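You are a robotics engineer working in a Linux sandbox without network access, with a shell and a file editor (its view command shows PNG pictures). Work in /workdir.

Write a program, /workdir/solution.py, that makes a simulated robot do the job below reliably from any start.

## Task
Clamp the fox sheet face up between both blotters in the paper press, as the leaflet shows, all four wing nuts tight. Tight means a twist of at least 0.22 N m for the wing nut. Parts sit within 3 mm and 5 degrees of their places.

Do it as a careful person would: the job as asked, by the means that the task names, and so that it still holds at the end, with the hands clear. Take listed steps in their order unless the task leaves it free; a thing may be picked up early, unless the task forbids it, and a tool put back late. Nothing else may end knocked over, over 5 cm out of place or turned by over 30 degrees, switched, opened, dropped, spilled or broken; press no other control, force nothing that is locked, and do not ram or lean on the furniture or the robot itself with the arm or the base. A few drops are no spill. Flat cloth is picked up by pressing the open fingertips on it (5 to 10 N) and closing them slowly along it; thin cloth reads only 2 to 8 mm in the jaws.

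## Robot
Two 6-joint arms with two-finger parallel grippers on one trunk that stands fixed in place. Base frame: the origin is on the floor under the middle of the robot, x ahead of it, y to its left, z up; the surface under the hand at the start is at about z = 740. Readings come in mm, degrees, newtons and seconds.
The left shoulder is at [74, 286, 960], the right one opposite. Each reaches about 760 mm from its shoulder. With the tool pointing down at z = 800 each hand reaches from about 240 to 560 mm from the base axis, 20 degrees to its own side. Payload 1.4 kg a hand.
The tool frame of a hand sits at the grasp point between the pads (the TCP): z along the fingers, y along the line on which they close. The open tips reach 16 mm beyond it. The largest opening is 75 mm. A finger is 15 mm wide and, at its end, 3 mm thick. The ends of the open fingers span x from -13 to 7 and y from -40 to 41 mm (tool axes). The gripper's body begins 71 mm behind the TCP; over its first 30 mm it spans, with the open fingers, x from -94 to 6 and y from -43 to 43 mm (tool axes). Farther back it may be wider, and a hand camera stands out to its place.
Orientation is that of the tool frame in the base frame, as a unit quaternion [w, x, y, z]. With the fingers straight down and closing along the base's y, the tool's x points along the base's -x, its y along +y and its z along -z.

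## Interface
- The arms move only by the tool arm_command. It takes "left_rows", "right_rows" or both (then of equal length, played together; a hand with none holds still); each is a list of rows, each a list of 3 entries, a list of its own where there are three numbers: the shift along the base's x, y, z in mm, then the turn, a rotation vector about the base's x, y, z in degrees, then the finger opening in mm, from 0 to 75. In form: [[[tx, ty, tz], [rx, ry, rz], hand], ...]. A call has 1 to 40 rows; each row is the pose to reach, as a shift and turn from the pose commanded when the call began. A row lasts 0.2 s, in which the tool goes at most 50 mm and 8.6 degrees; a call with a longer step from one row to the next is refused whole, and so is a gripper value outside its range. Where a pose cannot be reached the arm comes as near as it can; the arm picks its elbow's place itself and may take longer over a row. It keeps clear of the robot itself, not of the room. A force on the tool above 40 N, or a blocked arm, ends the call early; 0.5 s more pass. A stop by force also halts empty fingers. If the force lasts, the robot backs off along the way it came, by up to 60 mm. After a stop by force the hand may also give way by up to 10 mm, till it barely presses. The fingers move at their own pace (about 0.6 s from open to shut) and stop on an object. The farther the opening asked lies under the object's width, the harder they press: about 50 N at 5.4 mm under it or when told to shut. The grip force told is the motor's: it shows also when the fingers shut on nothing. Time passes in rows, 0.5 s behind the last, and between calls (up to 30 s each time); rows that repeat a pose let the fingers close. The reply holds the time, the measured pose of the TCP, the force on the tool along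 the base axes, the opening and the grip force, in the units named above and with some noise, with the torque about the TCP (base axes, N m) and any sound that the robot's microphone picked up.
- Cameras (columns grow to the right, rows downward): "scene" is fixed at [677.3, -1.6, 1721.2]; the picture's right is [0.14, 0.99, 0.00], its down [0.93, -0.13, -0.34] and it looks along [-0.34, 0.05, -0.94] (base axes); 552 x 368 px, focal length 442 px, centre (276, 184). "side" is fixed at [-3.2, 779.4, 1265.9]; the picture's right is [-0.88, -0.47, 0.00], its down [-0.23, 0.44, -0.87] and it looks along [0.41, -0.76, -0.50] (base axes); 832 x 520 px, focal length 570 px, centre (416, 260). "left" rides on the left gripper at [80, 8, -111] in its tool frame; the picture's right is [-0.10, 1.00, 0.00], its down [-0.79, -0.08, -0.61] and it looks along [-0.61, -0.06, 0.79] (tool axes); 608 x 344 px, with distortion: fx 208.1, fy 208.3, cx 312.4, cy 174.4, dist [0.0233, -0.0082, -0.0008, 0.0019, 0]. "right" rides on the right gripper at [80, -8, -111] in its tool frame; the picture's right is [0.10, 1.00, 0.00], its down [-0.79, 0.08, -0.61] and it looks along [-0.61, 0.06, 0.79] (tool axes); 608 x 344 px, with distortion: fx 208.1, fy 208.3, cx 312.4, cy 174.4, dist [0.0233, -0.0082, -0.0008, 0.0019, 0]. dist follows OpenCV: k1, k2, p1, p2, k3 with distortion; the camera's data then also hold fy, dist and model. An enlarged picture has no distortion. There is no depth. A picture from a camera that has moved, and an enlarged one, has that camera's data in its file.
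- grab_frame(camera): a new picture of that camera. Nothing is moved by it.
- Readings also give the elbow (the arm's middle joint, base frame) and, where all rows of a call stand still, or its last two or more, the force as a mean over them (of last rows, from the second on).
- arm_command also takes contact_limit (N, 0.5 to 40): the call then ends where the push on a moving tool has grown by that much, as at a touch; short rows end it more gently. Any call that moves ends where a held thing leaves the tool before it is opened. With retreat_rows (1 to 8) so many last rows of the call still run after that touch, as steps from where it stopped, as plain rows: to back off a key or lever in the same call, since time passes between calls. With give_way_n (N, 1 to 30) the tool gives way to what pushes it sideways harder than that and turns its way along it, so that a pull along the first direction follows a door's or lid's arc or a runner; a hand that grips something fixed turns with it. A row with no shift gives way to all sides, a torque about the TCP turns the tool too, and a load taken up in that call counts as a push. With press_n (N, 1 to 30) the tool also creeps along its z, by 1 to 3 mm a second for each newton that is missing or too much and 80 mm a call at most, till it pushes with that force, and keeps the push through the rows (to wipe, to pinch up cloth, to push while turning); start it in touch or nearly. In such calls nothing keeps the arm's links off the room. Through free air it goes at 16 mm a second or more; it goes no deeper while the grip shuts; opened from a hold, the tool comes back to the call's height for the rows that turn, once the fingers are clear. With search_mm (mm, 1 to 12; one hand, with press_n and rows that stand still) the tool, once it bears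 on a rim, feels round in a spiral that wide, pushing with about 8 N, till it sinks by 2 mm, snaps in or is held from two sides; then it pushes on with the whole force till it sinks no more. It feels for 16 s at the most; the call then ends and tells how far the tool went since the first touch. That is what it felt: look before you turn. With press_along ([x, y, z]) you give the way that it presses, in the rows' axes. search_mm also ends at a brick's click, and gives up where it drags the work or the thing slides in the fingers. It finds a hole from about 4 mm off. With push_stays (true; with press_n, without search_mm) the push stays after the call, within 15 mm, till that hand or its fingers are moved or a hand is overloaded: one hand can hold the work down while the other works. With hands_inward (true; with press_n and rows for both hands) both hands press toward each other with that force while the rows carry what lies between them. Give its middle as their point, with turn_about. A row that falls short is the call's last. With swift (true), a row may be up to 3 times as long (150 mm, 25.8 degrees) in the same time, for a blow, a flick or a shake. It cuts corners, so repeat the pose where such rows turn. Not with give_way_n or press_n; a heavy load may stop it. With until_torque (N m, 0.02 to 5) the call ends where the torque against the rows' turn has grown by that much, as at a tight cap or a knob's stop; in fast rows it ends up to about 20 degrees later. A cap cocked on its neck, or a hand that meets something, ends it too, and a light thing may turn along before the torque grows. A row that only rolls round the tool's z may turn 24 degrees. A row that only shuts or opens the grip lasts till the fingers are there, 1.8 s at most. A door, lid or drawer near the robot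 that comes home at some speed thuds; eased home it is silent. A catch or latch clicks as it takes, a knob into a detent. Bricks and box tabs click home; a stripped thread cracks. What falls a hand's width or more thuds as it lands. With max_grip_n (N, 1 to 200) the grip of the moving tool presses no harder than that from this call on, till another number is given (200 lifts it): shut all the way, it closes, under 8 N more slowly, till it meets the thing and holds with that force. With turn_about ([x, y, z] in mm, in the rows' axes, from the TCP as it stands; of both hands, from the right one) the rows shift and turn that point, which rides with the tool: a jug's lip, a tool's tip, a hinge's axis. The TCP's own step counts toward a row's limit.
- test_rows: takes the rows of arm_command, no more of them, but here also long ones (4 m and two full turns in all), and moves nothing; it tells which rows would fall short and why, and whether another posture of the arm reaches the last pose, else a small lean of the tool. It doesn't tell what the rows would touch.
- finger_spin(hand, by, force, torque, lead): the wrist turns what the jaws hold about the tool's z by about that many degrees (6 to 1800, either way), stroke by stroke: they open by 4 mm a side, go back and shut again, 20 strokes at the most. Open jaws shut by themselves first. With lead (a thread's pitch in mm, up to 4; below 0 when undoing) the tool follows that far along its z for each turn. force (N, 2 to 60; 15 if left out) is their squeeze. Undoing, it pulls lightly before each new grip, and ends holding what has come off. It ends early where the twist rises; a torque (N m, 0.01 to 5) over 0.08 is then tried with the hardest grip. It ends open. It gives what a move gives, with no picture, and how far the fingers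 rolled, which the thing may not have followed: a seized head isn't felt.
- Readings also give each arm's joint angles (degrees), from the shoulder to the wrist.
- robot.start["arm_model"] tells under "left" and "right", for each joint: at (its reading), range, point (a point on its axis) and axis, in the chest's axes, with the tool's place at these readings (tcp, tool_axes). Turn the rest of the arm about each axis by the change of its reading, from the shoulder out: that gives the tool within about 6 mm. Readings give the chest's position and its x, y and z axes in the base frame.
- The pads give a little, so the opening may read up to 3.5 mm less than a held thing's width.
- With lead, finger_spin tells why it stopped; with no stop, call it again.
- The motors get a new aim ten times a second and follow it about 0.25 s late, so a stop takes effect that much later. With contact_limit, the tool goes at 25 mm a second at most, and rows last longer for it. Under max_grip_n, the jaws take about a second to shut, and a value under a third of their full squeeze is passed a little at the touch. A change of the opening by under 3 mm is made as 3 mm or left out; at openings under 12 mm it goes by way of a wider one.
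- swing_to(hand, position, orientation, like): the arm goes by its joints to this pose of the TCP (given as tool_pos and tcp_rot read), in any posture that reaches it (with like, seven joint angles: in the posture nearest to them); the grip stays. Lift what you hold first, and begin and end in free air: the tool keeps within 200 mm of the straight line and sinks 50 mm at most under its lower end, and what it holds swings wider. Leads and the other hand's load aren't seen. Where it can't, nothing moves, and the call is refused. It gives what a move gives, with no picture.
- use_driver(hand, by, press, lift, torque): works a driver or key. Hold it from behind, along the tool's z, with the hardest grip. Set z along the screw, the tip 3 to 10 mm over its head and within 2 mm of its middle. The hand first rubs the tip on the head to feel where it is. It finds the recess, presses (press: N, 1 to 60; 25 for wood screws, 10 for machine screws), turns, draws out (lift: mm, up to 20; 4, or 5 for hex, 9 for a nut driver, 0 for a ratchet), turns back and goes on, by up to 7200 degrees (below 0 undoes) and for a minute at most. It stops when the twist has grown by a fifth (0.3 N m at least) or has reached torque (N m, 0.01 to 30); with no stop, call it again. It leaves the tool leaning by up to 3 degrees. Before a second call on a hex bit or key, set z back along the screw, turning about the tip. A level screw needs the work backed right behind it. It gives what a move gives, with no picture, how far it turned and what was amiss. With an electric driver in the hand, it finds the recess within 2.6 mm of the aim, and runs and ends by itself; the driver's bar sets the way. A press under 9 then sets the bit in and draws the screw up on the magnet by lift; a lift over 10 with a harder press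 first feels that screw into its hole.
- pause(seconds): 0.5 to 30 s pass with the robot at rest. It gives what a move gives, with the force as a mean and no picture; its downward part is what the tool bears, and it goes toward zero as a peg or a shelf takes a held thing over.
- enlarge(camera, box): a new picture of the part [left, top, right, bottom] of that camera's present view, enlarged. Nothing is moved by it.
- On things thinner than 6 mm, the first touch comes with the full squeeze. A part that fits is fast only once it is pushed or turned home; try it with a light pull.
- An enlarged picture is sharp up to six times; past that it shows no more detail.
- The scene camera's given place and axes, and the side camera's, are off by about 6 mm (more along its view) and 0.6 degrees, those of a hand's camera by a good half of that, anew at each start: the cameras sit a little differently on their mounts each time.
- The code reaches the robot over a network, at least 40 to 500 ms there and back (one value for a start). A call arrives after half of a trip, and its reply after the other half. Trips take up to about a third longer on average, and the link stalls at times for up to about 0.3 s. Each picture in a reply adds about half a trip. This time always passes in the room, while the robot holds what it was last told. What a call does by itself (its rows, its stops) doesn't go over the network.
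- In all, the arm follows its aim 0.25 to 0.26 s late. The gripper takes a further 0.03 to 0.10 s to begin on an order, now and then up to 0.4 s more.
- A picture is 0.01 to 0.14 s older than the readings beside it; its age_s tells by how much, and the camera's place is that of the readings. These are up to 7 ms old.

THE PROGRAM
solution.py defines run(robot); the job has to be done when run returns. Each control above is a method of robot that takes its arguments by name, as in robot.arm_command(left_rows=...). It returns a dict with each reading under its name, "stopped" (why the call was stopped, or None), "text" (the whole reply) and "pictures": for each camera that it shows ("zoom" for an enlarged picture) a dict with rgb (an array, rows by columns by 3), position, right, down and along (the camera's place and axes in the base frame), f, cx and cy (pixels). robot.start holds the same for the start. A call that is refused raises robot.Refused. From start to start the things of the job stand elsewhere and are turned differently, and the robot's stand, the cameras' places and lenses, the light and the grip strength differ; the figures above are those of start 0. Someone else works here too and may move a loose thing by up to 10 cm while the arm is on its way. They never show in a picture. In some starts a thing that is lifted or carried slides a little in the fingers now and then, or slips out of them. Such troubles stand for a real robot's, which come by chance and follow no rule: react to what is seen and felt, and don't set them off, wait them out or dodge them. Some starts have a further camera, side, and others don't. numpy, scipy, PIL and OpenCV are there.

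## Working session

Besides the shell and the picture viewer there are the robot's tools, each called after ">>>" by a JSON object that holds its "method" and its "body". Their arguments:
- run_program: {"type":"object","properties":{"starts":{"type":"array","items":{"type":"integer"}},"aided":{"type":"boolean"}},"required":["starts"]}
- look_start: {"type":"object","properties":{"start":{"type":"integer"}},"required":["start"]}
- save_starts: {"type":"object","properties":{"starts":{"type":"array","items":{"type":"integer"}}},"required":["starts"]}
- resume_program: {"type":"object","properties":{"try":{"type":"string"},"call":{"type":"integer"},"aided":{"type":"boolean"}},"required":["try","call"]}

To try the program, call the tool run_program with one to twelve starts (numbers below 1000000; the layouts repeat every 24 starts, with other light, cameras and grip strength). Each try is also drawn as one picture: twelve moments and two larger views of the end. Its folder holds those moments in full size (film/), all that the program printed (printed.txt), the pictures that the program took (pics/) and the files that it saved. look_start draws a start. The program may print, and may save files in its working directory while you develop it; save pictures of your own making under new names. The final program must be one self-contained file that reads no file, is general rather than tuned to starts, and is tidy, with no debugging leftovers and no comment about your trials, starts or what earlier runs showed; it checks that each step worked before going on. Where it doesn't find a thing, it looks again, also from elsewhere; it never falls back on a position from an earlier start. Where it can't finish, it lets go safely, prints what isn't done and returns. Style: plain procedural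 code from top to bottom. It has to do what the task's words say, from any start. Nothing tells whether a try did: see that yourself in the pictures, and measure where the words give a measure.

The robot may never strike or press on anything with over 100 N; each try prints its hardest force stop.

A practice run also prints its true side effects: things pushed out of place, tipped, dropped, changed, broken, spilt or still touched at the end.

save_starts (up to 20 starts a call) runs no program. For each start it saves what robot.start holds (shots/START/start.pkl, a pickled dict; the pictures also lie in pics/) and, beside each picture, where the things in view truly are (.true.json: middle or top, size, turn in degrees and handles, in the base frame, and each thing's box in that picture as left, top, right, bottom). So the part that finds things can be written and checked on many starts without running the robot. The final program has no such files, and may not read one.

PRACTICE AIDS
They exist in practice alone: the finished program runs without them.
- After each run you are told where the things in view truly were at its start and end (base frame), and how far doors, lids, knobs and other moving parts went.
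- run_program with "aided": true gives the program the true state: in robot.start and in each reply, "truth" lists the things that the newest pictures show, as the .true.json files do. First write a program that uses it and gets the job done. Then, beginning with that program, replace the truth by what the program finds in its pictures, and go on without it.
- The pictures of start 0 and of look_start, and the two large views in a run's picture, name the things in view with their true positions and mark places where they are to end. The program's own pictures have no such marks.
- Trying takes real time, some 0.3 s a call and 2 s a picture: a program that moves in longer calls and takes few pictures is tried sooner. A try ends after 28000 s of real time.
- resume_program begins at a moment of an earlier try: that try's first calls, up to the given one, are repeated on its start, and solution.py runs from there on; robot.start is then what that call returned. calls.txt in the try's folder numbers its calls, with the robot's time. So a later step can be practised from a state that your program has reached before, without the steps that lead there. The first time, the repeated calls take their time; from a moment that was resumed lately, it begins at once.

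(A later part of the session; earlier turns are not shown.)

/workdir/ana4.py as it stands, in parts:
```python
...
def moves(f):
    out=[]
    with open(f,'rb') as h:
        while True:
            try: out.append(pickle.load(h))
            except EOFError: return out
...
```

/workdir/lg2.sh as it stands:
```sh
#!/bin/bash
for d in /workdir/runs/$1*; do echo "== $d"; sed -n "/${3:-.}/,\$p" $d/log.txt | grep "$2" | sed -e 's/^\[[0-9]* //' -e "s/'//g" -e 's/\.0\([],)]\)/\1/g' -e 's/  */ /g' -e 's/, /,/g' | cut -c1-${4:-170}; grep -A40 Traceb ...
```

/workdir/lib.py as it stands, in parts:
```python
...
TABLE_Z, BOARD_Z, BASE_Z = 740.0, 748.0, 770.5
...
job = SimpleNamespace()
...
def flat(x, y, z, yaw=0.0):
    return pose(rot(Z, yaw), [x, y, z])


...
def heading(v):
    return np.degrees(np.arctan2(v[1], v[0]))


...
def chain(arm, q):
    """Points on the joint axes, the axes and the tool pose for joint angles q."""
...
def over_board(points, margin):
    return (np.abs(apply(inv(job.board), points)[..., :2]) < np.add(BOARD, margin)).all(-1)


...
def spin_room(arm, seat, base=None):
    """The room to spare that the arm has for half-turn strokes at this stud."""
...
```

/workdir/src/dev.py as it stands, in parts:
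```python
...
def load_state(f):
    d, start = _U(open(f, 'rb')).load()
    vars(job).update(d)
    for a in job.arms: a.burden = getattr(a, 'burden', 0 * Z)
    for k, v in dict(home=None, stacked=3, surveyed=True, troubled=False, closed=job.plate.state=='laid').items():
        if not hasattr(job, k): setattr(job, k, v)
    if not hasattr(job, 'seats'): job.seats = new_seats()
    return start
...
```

```bash
cd /workdir && cat > t11.py <<'E'
from off import *
import sys
d=sys.argv[1];load_state(d+'/state_plate.pkl')
M=[]
with open(d+'/moves.pkl','rb') as f:
    while True:
        try:M.append(pickle.load(f))
        except EOFError:break
arm=job.arms[0];n=0
for i,m in enumerate(M):
    name,qs,q,held,F,Tq,gap,opt=m
    if held and held>100 and np.hypot(*F[:2])>5 and n<int(sys.argv[2]):
        n+=1
        pts,ax,T=chain(arm,q)
        tau=(np.cross(T[:3,3]-pts,0.001*F)*ax).sum(1)+ax@Tq
        print(i,q,qs[-1]-q,F,Tq,tau)
E
python3 t11.py runs/040_start18 27
```

```text
258 [-18.97  38.41   3.79 -64.88   6.87  14.9 ] [ 1.07 -0.7   1.24  5.75  0.15 -0.43] [ 7.4 -3.5 -1.1] [0.28 0.35 0.02] [-0.47 -0.33 -2.19 -1.46 -0.04  0.05]
259 [-18.73  36.88   6.66 -66.66   6.68  14.79] [ 1.25 -0.54  1.81  7.95  0.62 -0.53] [ 5.6 -4.1 -0.7] [ 0.09 -0.25 -0.17] [-1.17 -0.91 -2.42 -1.74 -0.29 -0.03]
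260 [-18.37  35.75   8.76 -67.83   6.33  14.37] [ 1.18 -0.09  1.95  9.38  1.21 -0.32] [ 3.5 -4.9 -0.4] [ 0.22 -0.5  -0.1 ] [-1.72 -0.98 -2.08 -1.54 -0.31  0.02]
261 [-18.17  34.84  10.28 -68.47   6.27  14.29] [ 1.23  0.32  2.35 10.4   1.62 -0.28] [ 7.6 -4.9 -0.1] [ 0.   -0.3  -0.21] [-1.29 -1.58 -3.49 -2.36 -0.4   0.  ]
262 [-18.08  34.13  11.66 -69.23   6.41  14.28] [ 1.36  1.1   2.6  11.69  1.67 -0.46] [ 5.5 -6.3  1. ] [ 0.06 -0.5  -0.17] [-2.1  -1.97 -3.39 -2.22 -0.6   0.08]
263 [-18.07  33.86  12.35 -70.01   6.38  14.26] [ 1.55  1.69  3.21 13.12  1.84 -0.61] [ 7.4 -6.8  3.8] [ 0.33 -0.12 -0.15] [-2.05 -3.   -4.45 -2.4  -0.44  0.01]
264 [-18.07  33.84  12.51 -70.15   6.38  14.26] [ 1.62  2.72  2.82 14.35  2.08 -0.61] [ 5.6 -5.8  3.6] [ 0.21 -0.46 -0.18] [-1.89 -2.97 -4.   -2.27 -0.38 -0.02]
265 [-18.09  34.02  12.08 -69.55   6.39  14.18] [ 1.71  3.02  3.19 14.85  2.28 -0.54] [ 6.1 -6.3  4.8] [ 0.14 -0.44 -0.21] [-2.06 -3.57 -4.56 -2.49 -0.51  0.01]
266 [-18.07  34.01  12.14 -69.59   6.37  14.17] [ 1.76  3.55  3.44 16.01  2.5  -0.48] [ 7.2 -7.1  6.5] [ 0.22 -0.32 -0.18] [-2.22 -4.34 -5.36 -2.75 -0.52  0.04]
267 [-18.09  34.16  11.97 -69.31   6.43  14.19] [ 1.85  3.93  3.55 16.85  2.65 -0.5 ] [ 4.7 -6.   8.4] [ 0.24 -0.42 -0.15] [-2.05 -4.8  -4.94 -2.3  -0.39  0.01]
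268 [-18.1   34.38  11.47 -68.66   6.42  14.11] [ 1.84  4.04  3.81 16.69  2.73 -0.39] [ 4.8 -4.8  8.1] [ 0.19 -0.5  -0.18] [-1.57 -4.73 -4.84 -2.29 -0.23 -0.05]
269 [-18.05  34.45  11.52 -68.43   6.45  14.2 ] [ 1.77  4.04  3.76 16.52  2.71 -0.41] [ 6.6 -7.4  9.5] [ 0.3  -0.38 -0.18] [-2.42 -5.54 -5.99 -2.81 -0.48  0.02]
270 [-18.03  34.36  11.81 -68.62   6.44  14.18] [ 1.8   3.89  4.19 16.54  2.71 -0.5 ] [ 7.1 -7.1  9.6] [ 0.3  -0.3  -0.14] [-2.19 -5.56 -6.08 -2.83 -0.42  0.05]
278 [-16.68  40.97  -1.6  -53.12   2.87  13.33] [ 1.26 -0.65  1.8   5.95  0.69 -0.76] [ 5.9 -5.7 -0.4] [ 0.58  0.28 -0.08] [-1.71 -0.52 -2.04 -1.34 -0.18  0.02]
279 [-16.47  40.2   -0.2  -53.9    2.74  13.14] [ 1.35 -0.31  2.17  7.83  1.44 -0.79] [ 4.5 -4.6 -0.4] [ 0.14 -0.14 -0.16] [-1.51 -0.79 -1.99 -1.46 -0.39 -0.  ]
280 [-16.4   39.61   0.87 -54.61   2.76  12.94] [ 1.52  0.51  2.33  9.18  1.64 -0.61] [ 6.1 -5.5  1.3] [ 0.18 -0.03 -0.16] [-1.68 -1.65 -2.94 -1.81 -0.45  0.03]
281 [-16.35  39.46   1.29 -55.02   2.67  12.9 ] [ 1.64  1.4   2.7  10.43  1.98 -0.57] [ 6.9 -6.4  3.3] [ 0.43  0.2  -0.09] [-1.88 -2.34 -3.5  -1.8  -0.38  0.08]
282 [-16.35  39.53   1.24 -54.89   2.76  13.  ] [ 1.74  2.22  2.87 11.38  2.12 -0.65] [ 5.5 -8.1  3.9] [ 0.37  0.   -0.19] [-2.85 -2.66 -3.55 -1.81 -0.74  0.07]
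283 [-16.32  39.58   1.17 -54.77   2.73  12.98] [ 1.8   2.63  3.   12.34  2.4  -0.69] [ 4.9 -6.2  4.3] [ 0.3  -0.4  -0.17] [-2.12 -3.06 -3.65 -1.94 -0.42  0.02]
284 [-16.24  39.8    0.79 -54.28   2.62  12.92] [ 1.79  2.91  3.38 12.96  2.74 -0.61] [ 3.2 -6.7  5.3] [ 0.2  -0.58 -0.21] [-2.58 -3.44 -3.54 -1.79 -0.64  0.02]
285 [-16.27  39.64   1.08 -54.52   2.65  12.83] [ 1.88  3.54  3.4  14.29  2.96 -0.48] [ 6.1 -7.5  6.9] [ 0.32 -0.36 -0.2 ] [-2.54 -4.31 -4.77 -2.3  -0.58  0.04]
286 [-16.32  39.8    0.91 -54.25   2.72  12.99] [ 2.02  3.85  3.36 15.12  3.12 -0.59] [ 4.7 -7.6  6.3] [ 0.12 -0.58 -0.26] [-2.81 -4.13 -4.41 -2.24 -0.79  0.03]
287 [-16.23  39.86   0.86 -54.07   2.52  12.82] [ 2.01  4.26  3.58 16.02  3.56 -0.51] [ 6.5 -8.3  9.2] [ 0.33 -0.47 -0.23] [-2.84 -5.44 -5.62 -2.57 -0.66  0.04]
288 [-16.24  40.3   -0.04 -53.14   2.53  12.96] [ 2.01  4.11  4.08 15.56  3.62 -0.51] [ 5.3 -6.4  8.5] [ 0.25 -0.56 -0.17] [-2.15 -5.01 -4.94 -2.25 -0.44  0.04]
289 [-16.23  40.32   0.16 -52.97   2.67  12.94] [ 1.96  4.27  3.99 15.53  3.49 -0.52] [ 7.3 -7.5  8.7] [ 0.37 -0.37 -0.22] [-2.4  -5.21 -5.56 -2.56 -0.47  0.01]
316 [-16.73  39.17   1.45 -55.02   3.61  13.04] [ 0.88 -0.6   1.66  6.59 -0.07 -0.53] [ 7.3 -4.8 -0.5] [ 0.39  0.31 -0.08] [-1.16 -0.67 -2.46 -1.62 -0.16  0.02]
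317 [-16.48  38.44   2.81 -55.48   3.28  12.95] [ 0.75 -0.11  1.78  8.34  0.28 -0.37] [ 4.8 -3.7 -0.5] [ 0.13 -0.15 -0.07] [-1.   -0.77 -2.02 -1.48 -0.22  0.05]
```

```bash
cd /workdir && cat > t12.py <<'E'
from off import *
import sys,glob
for d in sorted(glob.glob('runs/040_*')):
    load_state(d+'/state_plate.pkl')
    M=[]
    with open(d+'/moves.pkl','rb') as f:
        while True:
            try:M.append(pickle.load(f))
            except EOFError:break
    for arm in job.arms:
        E,TA=[],[]
        for name,qs,q,held,F,Tq,gap,opt in M:
            if name!=arm.name or 'until_torque' in opt and abs(qs[-1]-q).max()>12: continue
            pts,ax,T=chain(arm,q)
            E.append(qs[-1]-q);TA.append(-((np.cross(T[:3,3]-pts,0.001*F)*ax).sum(1)+ax@Tq))
        E,TA=np.array(E),np.array(TA)
        P=[np.polyfit(E[:,j],TA[:,j],1) for j in range(6)]
        print(d[-8:],arm.name,len(E),np.array([1/p[0] for p in P]),np.array([p[1] for p in P]),np.array([np.std(TA[:,j]-np.polyval(P[j],E[:,j])) for j in range(6)]))
E
python3 t12.py; ./lg2.sh 040_start7 'TIGHTEN\|stroke\|hub\|TROUBLE\|_nut\|_washer\|TRUE' 'snapshot down4' 200 | head -90
```

```text
0_start0 left 561 [11.41  3.25  2.33  5.98  5.86 88.71] [ 0.13  0.35  0.4  -0.06  0.   -0.02] [0.71 1.16 1.21 0.34 0.11 0.07]
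0_start0 right 91 [ 4.58  2.9   2.62 13.78 15.95 31.  ] [-0.03  0.1   0.07 -0.02 -0.01  0.  ] [0.21 0.48 0.37 0.26 0.09 0.04]
_start12 left 157 [0.82 0.95 0.83 6.18 4.63 7.64] [ 0.01  0.14  0.17 -0.    0.   -0.01] [0.27 0.77 0.56 0.27 0.1  0.04]
_start12 right 49 [  -6.24 -187.98    3.52   10.25   13.     13.4 ] [-0.02 -0.02  0.03  0.01 -0.02 -0.01] [0.26 0.34 0.41 0.34 0.09 0.04]
_start18 left 471 [ 0.82  0.95  0.85  5.93  5.49 10.75] [-0.14  0.15  0.1  -0.03  0.01  0.  ] [0.31 0.84 0.61 0.3  0.11 0.05]
_start18 right 79 [-13.88  73.64   3.89  -5.37  22.01  47.27] [-0.07 -0.09 -0.06 -0.1  -0.04  0.  ] [0.26 0.35 0.39 0.3  0.11 0.04]
0_start3 left 367 [ 0.95  1.23  0.91  5.85  5.3  12.26] [ 0.07 -0.09  0.11 -0.04  0.   -0.  ] [0.31 0.82 0.51 0.28 0.1  0.04]
0_start3 right 83 [  3.11   5.76   2.2  -10.38 -28.    17.03] [-0.01  0.07  0.04 -0.04 -0.02  0.  ] [0.25 0.38 0.32 0.31 0.09 0.04]
0_start5 left 104 [1.59 1.79 1.17 6.08 5.49 8.2 ] [-0.05  0.24 -0.01  0.01  0.01  0.01] [0.26 0.83 0.4  0.34 0.1  0.05]
0_start5 right 64 [  1.92   9.78   2.66 -54.84 -23.17  42.54] [ 0.02 -0.06 -0.01 -0.06 -0.   -0.01] [0.29 0.32 0.33 0.3  0.1  0.05]
0_start7 left 814 [ 0.83  0.97  0.88  5.72  5.23 10.24] [ 0.01 -0.03 -0.13 -0.05 -0.    0.01] [0.31 0.79 0.7  0.28 0.1  0.05]
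0_start7 right 187 [  4.58   4.17   4.62 -22.24  13.61  11.62] [-0.02  0.01  0.07 -0.06 -0.02  0.  ] [0.21 0.54 0.42 0.32 0.1  0.05]
== /workdir/runs/040_start7
#1034] 221_washer [-0.7 -0.26 -4. ] 0.98
#1034] 222_nut 1.14 -178.59 0.92
#1036] hub [-1.17 -0.29 -2.84] 14.80
#1037] stroke 109.53 108.89 0.04 14.80 None
#1040] hub [ 0.48 -0.06 -2.22] 14.80
#1041] stroke 70.47 69.91 0.05 14.80 None
#1043] 223_washer [ 0.78 0.33 -4. ] 0.92
#1043] 224_nut 0.34 -176.99 0.76
#1043] TIGHTEN 0 1.14 False -1.61
#1045] TRUE [432,203] -93.00 [(plate,[0,0,18],0,0),(g nut,[-94,80,31],89,0),(g nut,[-102,-70,30],48,0),(g nut,[102,69,30],-84,0),(g nut,[94,-80,31],52,0)]
#1047] 225_washer [ 0.84 -0.07 -4. ] 1.00
#1047] 226_nut 1.25 135.48 0.76
#1052] hub [-1.5 1.48 -1.86] 14.80
#1053] stroke 92.74 92.15 0.07 14.80 None
#1056] hub [-0.46 0.23 -1.15] 14.80
#1057] stroke 87.26 86.62 0.04 14.80 None
#1059] 227_washer [-0.1 -0.45 -4. ] 1.00
#1059] 228_nut 1.30 -42.89 0.75
#1059] TIGHTEN 2 1.25 False -1.63
#1061] TRUE [432,203] -93.00 [(plate,[0,0,18],0,0),(g nut,[-94,80,31],89,0),(g nut,[-102,-70,30],49,0),(g nut,[102,69,30],-84,0),(g nut,[94,-80,31],52,0)]
#1063] 229_washer [ 1.65 1.93 -4. ] 0.95
#1063] 230_nut 1.38 175.09 0.71
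#1065] hub [0.92 0.23 0.7 ] 14.80
#1066] stroke 102.63 102.06 0.03 14.80 None
#1069] hub [-0.2 -0.94 -0.22] 14.80
#1070] stroke 77.37 76.82 0.08 14.80 None
#1072] 231_washer [ 1.06 -0.36 -4. ] 0.88
#1072] 232_nut 0.28 177.65 0.54
#1072] TIGHTEN 1 1.38 False -2.56
#1074] TRUE [432,203] -93.00 [(plate,[0,0,18],0,0),(g nut,[-94,80,30],-90,0),(g nut,[-102,-70,30],49,0),(g nut,[102,69,30],-84,0),(g nut,[94,-80,31],52,0)]
#1076] 233_washer [-0.52 -0.64 -4. ] 1.00
#1076] 234_nut 1.27 139.51 0.92
#1079] hub [-2.31 1.21 -2.31] 14.80
#1080] stroke 85.65 84.99 0.05 14.80 None
#1083] hub [-0.63 -0.22 -0.2 ] 14.80
#1084] stroke 94.35 93.62 0.01 14.80 None
#1086] 235_washer [-0.26 0.45 -4. ] 1.00
#1086] 236_nut 0.58 141.48 0.90
#1086] TIGHTEN 3 1.27 False -1.97
#1088] TRUE [432,203] -93.00 [(plate,[0,0,18],0,0),(g nut,[-94,80,30],-90,0),(g nut,[-102,-70,30],49,0),(g nut,[102,69,30],-84,0),(g nut,[94,-80,30],54,0)]
#1090] 237_washer [-0.32 -0.44 -4. ] 0.94
#1090] 238_nut 1.00 -177.28 0.82
#1092] hub [ 1.14 0.83 -0.11] 14.80
#1093] stroke 110.87 110.30 0.07 14.80 None
#1097] hub [0.21 0.32 0.21] 14.80
#1098] stroke 69.13 68.50 0.06 14.80 None
#1100] 239_washer [-0.27 0.76 -4. ] 0.99
#1100] 240_nut 0.11 -175.40 0.76
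#1100] TIGHTEN 0 1.00 False -1.87
#1102] TRUE [432,203] -93.00 [(plate,[0,0,18],0,0),(g nut,[-94,80,30],-90,0),(g nut,[-102,-70,30],49,0),(g nut,[102,69,29],-83,0),(g nut,[94,-80,30],54,0)]
#1104] 241_washer [ 0.31 0.24 -4. ] 1.00
#1104] 242_nut 1.36 -43.48 0.75
#1106] hub [-0.23 0.02 -1.94] 14.80
#1107] stroke 93.78 93.07 0.08 14.80 None
#1110] hub [ 0.01 -0.24 -1.23] 14.80
#1111] stroke 86.22 85.23 0.10 14.80 None
#1113] 243_washer [ 1.86 -2.18 -4. ] 1.00
#1113] 244_nut -0.67 -41.01 0.73
#1113] TIGHTEN 2 1.36 False -2.47
#1115] TRUE [432,203] -93.00 [(plate,[0,0,18],1,0),(g nut,[-94,80,30],-90,0),(g nut,[-102,-70,29],51,0),(g nut,[102,69,29],-83,0),(g nut,[94,-80,30],54,0)]
#1117] 245_washer [ 2.43 1.51 -4. ] 1.00
#1117] 246_nut 0.36 179.06 0.35
#1117] TROUBLE tighten_nuts Trouble(a nut does not stand on its stud as it should)
#1130] 248_washer [-3.09 -0.14 -4. ] 0.98
#1130] 249_nut 0.42 -175.63 0.81
#1134] hub [-1.24 -0.54 -2.02] 14.80
#1135] stroke 112.34 111.05 0.13 14.40 None
#1139] hub [ 1.05 -0.25 0.09] 14.40
#1140] stroke 67.66 21.45 -0.01 14.10 stopped in row 10 (left hand): the torque grew by the amount asked; the commanded pose is now the measured one
#1143] 250_washer [ 0.77 -0.38 -4. ] 0.70
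#1143] 251_nut 0.30 -107.49 0.87
#1143] TIGHTEN 0 0.42 True 111.86
#1145] TRUE [432,203] -93.00 [(plate,[0,0,18],1,0),(g nut,[-94,80,30],-90,0),(g nut,[-102,-70,29],51,0),(g nut,[102,70,29],-14,0),(g nut,[94,-80,30],54,0)]
#1147] 252_washer [-0.18 -1.06 -4. ] 1.00
#1147] 253_nut -1.06 -41.47 0.75
#1149] hub [-1.08 0.49 -1.78] 20.70
#1149] TROUBLE tighten_nuts Trouble("the fingers did not close on a nuts hub")
#1163] 255_washer [-2.37 1.71 -4. ] 0.66
#1163] 256_nut 0.15 -107.78 0.84
#1165] hub [ 0.95 -0. 0.02] 14.80
#1166] stroke 179.96 21.40 -0.10 14.10 stopped in row 10 (left hand): the torque grew by the amount asked; the commanded pose is now the measured one
#1169] 257_washer [ 0.06 -2.24 -4. ] 0.62
#1169] 258_nut 0.19 -110.01 0.94
#1169] TIGHTEN 0 0.15 True 2.23
#1171] TRUE [432,203] -93.00 [(plate,[0,0,18],1,0),(g nut,[-94,80,30],-90,0),(g nut,[-102,-70,29],51,0),(g nut,[102,70,29],-17,0),(g nut,[94,-80,30],54,0)]
#1173] 259_washer [-0.76 -1.39 -4. ] 1.00
#1173] 260_nut -0.99 -41.37 0.72
#1175] hub [-0.35 0.09 -2.45] 20.70
#1175] TROUBLE tighten_nuts Trouble("the fingers did not close on a nuts hub")
```

```bash
cd /workdir && ./lg2.sh 040_start18 'nut\|washer\|pull\|lined\|stud\|hold\|hub\|stroke' 'NUT left' 140 | head -42; ./lg2.sh 040_start3 'nut\|_washer\|pull\|lined\|_stud\|hold\|stroke' 'NUT left' 140 | head -64
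```

```text
== /workdir/runs/040_start18
#628] 156_hold [ 4.5 -0.2 17.78] 0.93 [ 4.06 -0.2 18.5 ] 0.93 -0.05 0.93
#628] 157_stud [2.93 0.14 0.09] 0.82
#634] 158_hold [ 4.63 -0.12 17.78] 0.80 [ 4.9 -0.15 17.39] 0.79 0.25 0.86
#634] 159_stud [0.73 0.61 0.04] 0.80
#634] lined [-1.81 -0.66 8.08]
#636] 160_hold [ 4.58 -0.18 17.78] 0.91 [ 4.26 -0.16 18.24] 0.92 0.25 0.85
#636] 161_stud [-0.3 0.11 0.06] 0.73
#636] lined [ 0.19 -0.14 7.75]
#637] nut on [ 0.66 -0.05 -2.27] [-0.4 -0.5 7.8]
#638] nut on [ 0.75 -0.12 -2.12] [-1.3 -0.4 4.2]
#639] nut on [ 0.8 -0.12 -2.29] [ 0. -0.5 5.5]
#642] pull -3.26 [ 0.73 -1.25 -2.36] [-0.1 -1.6 -7.7]
#645] 162_washer [ 6.09 -1.91 -4. ] 1.00
#645] 163_nut 5.95 -95.10 0.43
#645] TROUBLE put_nuts Trouble(a nut does not stand on its stud as it should)
#662] 168_washer [-0.11 1.69 -4. ] 0.81
#662] 169_nut 7.28 -87.54 0.41
#662] TROUBLE put_nuts Trouble(a nut does not stand on its stud as it should)
#678] 174_washer [ 0.35 1.74 -4. ] 0.84
#678] 175_nut 6.36 -87.53 0.41
#678] TROUBLE put_nuts Trouble(a nut does not stand on its stud as it should)
#694] 180_washer [ 0.12 1.46 -4. ] 0.81
#694] 181_nut 6.68 -87.83 0.42
#694] TROUBLE put_nuts Trouble(a nut does not stand on its stud as it should)
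#710] 186_washer [ 0.67 1.54 -4. ] 0.81
#710] 187_nut 6.71 -87.59 0.47
#713] hub [-1.16 0.99 -1.4 ] 14.70
#714] stroke 180 179.86 0.06 14.70 None
#718] hub [-0.26 0.98 0.29] 14.70
#719] stroke 180 179.72 0.07 14.70 None
#722] hub [ 0.15 -0.97 1.14] 14.70
#723] stroke 180 179.27 0.03 14.50 None
#727] hub [0.46 0.17 0.78] 14.50
#728] stroke 180 179.78 0.04 14.30 None
#733] hub [-0.18 0.22 1.07] 14.30
#734] stroke 180 179.63 0.06 14.10 None
#737] hub [ 0.44 -1.47 0.67] 13.90
#738] stroke 180 179.83 0.04 14.10 None
#742] hub [0.53 0.78 0.9 ] 14.10
#743] stroke 180 179.93 0.07 14.10 None
#745] 188_washer [ 3. -0.13 -4. ] 1.00
== /workdir/runs/040_start3
#445] 131_hold [ 1.35 0.01 17.78] 0.95 [ 0.87 -0.07 18.55] 0.96 0.10 0.98
#445] 132_stud [ 1.75 -0.6 -0.06] 0.77
#451] 133_hold [ 1.54 -0.01 17.78] 0.90 [ 1.9 0.02 17.24] 0.92 -0.88 0.90
#451] 134_stud [-0.77 -0.4 -0.07] 0.60
#451] lined [1.69 0.79 7.83]
#456] 135_hold [ 1.48 -0.03 17.78] 0.91 [ 1.76 -0. 17.38] 0.95 -0.84 0.92
#456] 136_stud [ 0.25 -0.39 -0.01] 0.71
#456] lined [1.47 0.55 8.74]
#461] 137_hold [ 1.52 -0.01 17.78] 0.92 [ 1.27 -0.04 18.12] 0.94 -0.96 0.91
#461] 138_stud [ 0.04 -0.15 -0.05] 0.59
#461] lined [ 1.96 -0.66 7.48]
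#462] nut on [ 0.23 0.24 -3.92] [-0.4 -0.1 6.8]
#464] pull -4.06 [-0.93 0.28 -1.96] [ 1.1 1.4 -7.4]
#467] 139_washer [ 1.65 -1.67 -4. ] 0.92
#467] 140_nut 6.00 60.19 0.43
#467] TROUBLE put_nuts Trouble(a nut does not stand on its stud as it should)
#503] 147_washer [ 0.58 -1.17 -4. ] 0.86
#503] 148_nut 6.75 66.06 0.94
#506] stroke 180 179.82 0.05 14.80 None
#510] stroke 180 179.84 0.05 14.80 None
#514] stroke 180 179.68 0.04 14.80 None
#518] stroke 180 179.37 0.03 14.80 None
#522] stroke 180 179.70 0.04 14.80 None
#527] stroke 180 179.55 0.05 14.80 None
#532] stroke 180 179.71 0.02 14.80 None
#534] 149_washer [ 0.58 -1.69 -4. ] 0.90
#534] 150_nut 1.31 70.66 0.91
#538] stroke 118.39 117.91 0.03 14.80 None
#540] 151_washer [ 0.37 -1.88 -4. ] 0.98
#540] 152_nut 0.90 134.25 0.68
#571] 158_hold [ 2.7 -0.03 17.78] 0.95 [ 2.64 -0.04 17.86] 0.95 -0.56 0.95
#571] 159_stud [0.9 0.44 0.01] 0.86
#577] 160_hold [ 2.76 -0.02 17.78] 0.91 [ 2.65 -0.04 17.94] 0.89 -0.51 0.88
#577] 161_stud [0.52 0.72 0.07] 0.75
#577] lined [ 2.02 -1.61 8.56]
#579] 162_hold [ 2.76 -0.03 17.78] 0.87 [ 2.76 -0.03 17.78] 0.87 -0.45 0.84
#579] 163_stud [-0.76 -0.85 0.12] 0.74
#579] lined [0.61 0.53 6.3 ]
#584] 164_hold [ 2.77 -0.03 17.78] 0.84 [ 2.87 -0.02 17.61] 0.84 -0.40 0.83
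#584] 165_stud [0.6 0.08 0.1 ] 0.79
#584] lined [-0.42 -0.06 5.83]
#585] nut on [ 0.23 0.45 -3.57] [-0.7 0.4 4.8]
#587] pull -3.76 [-0.99 -0.49 -2.14] [-1.8 -1.3 -7. ]
#590] 166_washer [ 2.21 -1.33 -4. ] 0.81
#590] 167_nut 5.98 -91.37 0.40
#590] TROUBLE put_nuts Trouble(a nut does not stand on its stud as it should)
#606] 171_washer [-2.13 2.82 -4. ] 0.63
#606] 172_nut 6.01 -84.31 0.34
#606] TROUBLE put_nuts Trouble(a nut does not stand on its stud as it should)
#621] 176_washer [-2.18 2.57 -4. ] 0.63
#621] 177_nut 6.12 -84.51 0.38
#621] TROUBLE put_nuts Trouble(a nut does not stand on its stud as it should)
#636] 181_washer [-1.95 2.14 -4. ] 0.59
#636] 182_nut 6.06 -84.28 0.38
#636] TROUBLE put_nuts Trouble(a nut does not stand on its stud as it should)
#651] 186_washer [-2.24 2.74 -4. ] 0.62
#651] 187_nut 6.49 -84.49 0.41
#651] TROUBLE put_nuts Trouble(a nut does not stand on its stud as it should)
#666] 191_washer [-1.95 1.79 -4. ] 0.65
#666] 192_nut 6.08 -84.00 0.37
#666] TROUBLE put_nuts Trouble(a nut does not stand on its stud as it should)
#681] 196_washer [-2.18 1.9 -4. ] 0.65
#681] 197_nut 6.19 -84.21 0.42
```

```bash
cd /workdir && cat mm.py; python3 mm.py 3 0.7 runs/040_start18/dbg/16[39]_nut.jpg runs/040_start3/dbg/{140,167,172}_nut.jpg runs/040_start7/dbg/246_nut.jpg
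```

```text
import sys,cv2,numpy as np
# usage: mm.py ncols scale files...
nc=int(sys.argv[1]); sc=float(sys.argv[2])
ims=[]
for f in sys.argv[3:]:
    im=cv2.imread(f)
    if im is None: print('missing',f); continue
    if sc!=1: im=cv2.resize(im,None,fx=sc,fy=sc,interpolation=cv2.INTER_AREA if sc<1 else cv2.INTER_CUBIC)
    cv2.putText(im,f.split('/')[-1][:-4],(3,14),0,0.45,(0,255,255),1); ims.append(im)
H=max(i.shape[0] for i in ims);W=max(i.shape[1] for i in ims)
ims=[cv2.copyMakeBorder(i,0,H-i.shape[0],0,W-i.shape[1],0) for i in ims]
while len(ims)%nc: ims.append(ims[0]*0)
cv2.imwrite('/workdir/pics/m.png',np.vstack([np.hstack(ims[i:i+nc]) for i in range(0,len(ims),nc)]))
```

View /workdir/pics/m.png

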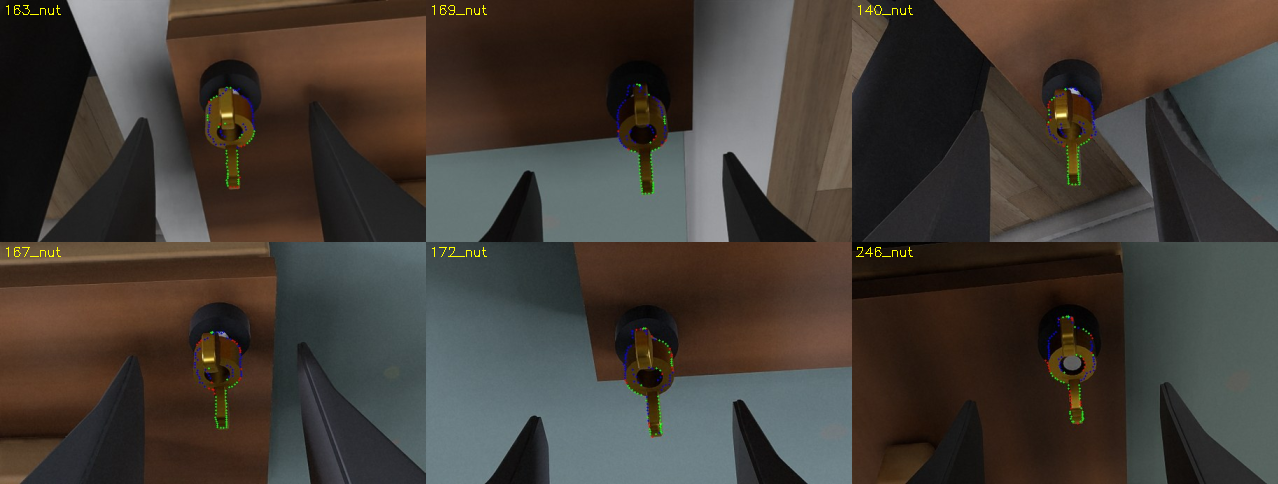

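```bash
cd /workdir && for s in 0 12 18 3 5 7; do grep -B1 'snapshot sheets' runs/040_start$s/log.txt | head -1 | sed -e "s/'//g" -e 's/\.0\([],)]\)/\1/g' -e 's/, /,/g' | cut -c1-160; grep '_base' runs/040_start$s/log.txt | sed -n 2,4p | cut -c1-100; done; ./lg2.sh 040_start0 '.' '#836' 150 | head -24
cat > t13.py <<'E'
from off import *
load_state('runs/040_start5/state_plate.pkl')
print(job.base[:3,3],job.board[:3,3],heading(job.board[:3,0]),job.arms[0].errors)
for x in (460,450,440,430):
  for y in (260,300,340):
    b=flat(x,y,BASE_Z,heading(job.base[:3,0]))
    print(x,y,over_board(b[:3,3],-50),[round(spin_room(job.arms[0],s,b),1) for s in job.seats])
E
python3 t13.py
```

```text
[372 #262] TRUE [503,34] -87.00 [(otter,[0,0,-5],0,0),(otter,[-1,0,-2],1,0),(sheet,[0,-1,-4],1,0)]
[8 #6] 002_base [502.  20. 762.] 1.00
[98 #62] 025_base [-0.14 -0.18 -0.   -0.    0.    0.04] 0.99
[238 #168] 064_base [ 0.01 -0.3  -0.   -0.   -0.    0.02] 0.98
[202 #159] TRUE [458,200] -90.00 [(otter,[-1,1,-5],-1,0),(otter,[0,0,-2],-1,0),(sheet,[0,-1,-4],-1,0)]
[7 #6] 002_base [456. 188. 762.] 1.00
[84 #67] 029_base [-0.06 -0.15 -0.   -0.   -0.    0.04] 0.99
[117 #89] 034_base [-0.05 -0.17 -0.   -0.   -0.    0.04] 0.99
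[309 #263] TRUE [508,150] -90.00 [(otter,[-1,1,-5],-1,0),(otter,[-1,0,-2],-1,0),(sheet,[0,-1,-4],-2,0)]
[6 #6] 002_base [504. 152. 762.] 1.00
[89 #71] 027_base [ 0.03 -0.12 -0.   -0.    0.   -0.04] 0.97
[177 #154] 056_base [ 0.01 -0.13 -0.   -0.    0.   -0.  ] 0.99
[293 #180] TRUE [558,150] -90.00 [(otter,[-1,2,-5],-1,0),(otter,[0,0,-2],-1,0),(sheet,[0,2,-4],-1,0)]
[7 #6] 002_base [552. 164. 762.] 1.00
[104 #66] 026_base [-0.08 -0.38 -0.   -0.    0.    0.04] 0.95
[175 #107] 037_base [-0.08 -0.25 -0.   -0.    0.    0.04] 0.96
[258 #224] TRUE [560,167] -91.00 [(otter,[1,0,-5],-1,0),(otter,[0,0,-2],-1,0),(sheet,[0,0,-4],-2,0)]
[6 #6] 002_base [560. 176. 762.] 1.00
[73 #65] 027_base [-0.04 -0.41 -0.   -0.    0.    0.03] 0.81
[176 #160] 059_base [-0.03 -0.24 -0.   -0.    0.    0.03] 0.89
[232 #189] TRUE [508,100] -90.00 [(otter,[0,-1,-5],-1,0),(otter,[0,1,-2],-2,0),(sheet,[0,1,-4],0,0)]
[7 #6] 002_base [496. 110. 762.] 1.00
[82 #67] 030_base [ 0.05 -0.07 -0.   -0.    0.   -0.  ] 0.86
[137 #111] 042_base [ 0.06 -0.19 -0.   -0.    0.   -0.01] 0.83
== /workdir/runs/040_start0
#836] 210_look [ 2.04 -1.81 0.15 -0.21 -0.05 40.69] 0.89
#836] NUT left [390.89 -19.05 748.15] 180 3
#839] 211_look [-0.73 -5.18 1.15 -1.34 0.27 -0.4 ] 0.99
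#843] 212_look [-0.4 0.72 1. 0.4 0.12 0.15] 0.93
#844] down [ 0.9 -0.89 0.39 -0.03 -0.06 0.01] [-0.7 0.8 3.6]
#845] gap 14.90 16
#849] 213_hold [ 2.72 0.03 17.78] 0.95 [ 2.76 0.04 17.72] 0.95 -0.73 0.95
#849] 214_stud [ 9.96 4.1 -0.03] 0.80
#854] settle gave up [ 2.07 -0.52 2.22 0.03 -0.46 -0.07]
#855] 215_hold [ 2.62 0.02 17.78] 0.98 [ 2.46 0. 18.06] 0.97 0.01 0.97
#855] 216_stud [ 1.03 0.77 -0.09] 0.62
#855] lined [-3.19 -0.17 4.88]
#859] settle gave up [-0.14 -0.23 0.63 0.03 -0.05 -0.18]
#860] 217_hold [ 2.65 0.01 17.78] 0.93 [ 2.62 0.01 17.83] 0.94 -0.02 0.96
#860] 218_stud [0.35 0.7 0.02] 0.55
#860] lined [-0.23 -0.51 6.34]
#861] nut on [-0.65 -0.26 -0.72] [ 1.6 -2.4 2.2]
#862] nut on [-0.78 -0.81 -0.84] [ 2.6 -1.8 1.1]
#863] nut on [-1.65 -1.05 -1.76] [-2. 0. 2.4]
#866] TROUBLE put_nuts Trouble("out of the left arms reach")
#866] snapshot trouble866
#868] TROUBLE put_nuts Trouble("out of the left arms reach")
#868] snapshot trouble868
[560.77 175.55 770.5 ] [537.66 207.3  748.  ] 0.3926221703789528 [ 0.28 -0.8   0.36 -1.33  0.73  4.28 -0.    0.02  0.26  0.17  0.07 -0.   -4.06  6.68  0.3   1.46  3.55 -2.7   0.15 -0.19 -0.27]
460 260 True [np.float64(4.2), np.float64(5.5), np.float64(6.1), np.float64(-3.3)]
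460 300 True [np.float64(2.4), np.float64(5.7), np.float64(6.1), np.float64(2.4)]
460 340 True [np.float64(-2.0), np.float64(5.9), np.float64(6.0), np.float64(4.7)]
450 260 True [np.float64(4.9), np.float64(5.5), np.float64(6.2), np.float64(3.2)]
450 300 True [np.float64(4.9), np.float64(5.8), np.float64(6.2), np.float64(4.7)]
450 340 True [np.float64(3.9), np.float64(6.0), np.float64(6.1), np.float64(4.8)]
440 260 True [np.float64(4.9), np.float64(5.6), np.float64(6.3), np.float64(4.7)]
440 300 True [np.float64(4.9), np.float64(5.9), np.float64(6.3), np.float64(4.8)]
440 340 True [np.float64(4.9), np.float64(6.1), np.float64(6.2), np.float64(4.8)]
430 260 True [np.float64(4.9), np.float64(5.7), np.float64(6.4), np.float64(4.7)]
430 300 True [np.float64(5.0), np.float64(6.0), np.float64(6.4), np.float64(4.8)]
430 340 True [np.float64(5.0), np.float64(6.2), np.float64(6.3), np.float64(4.9)]
```

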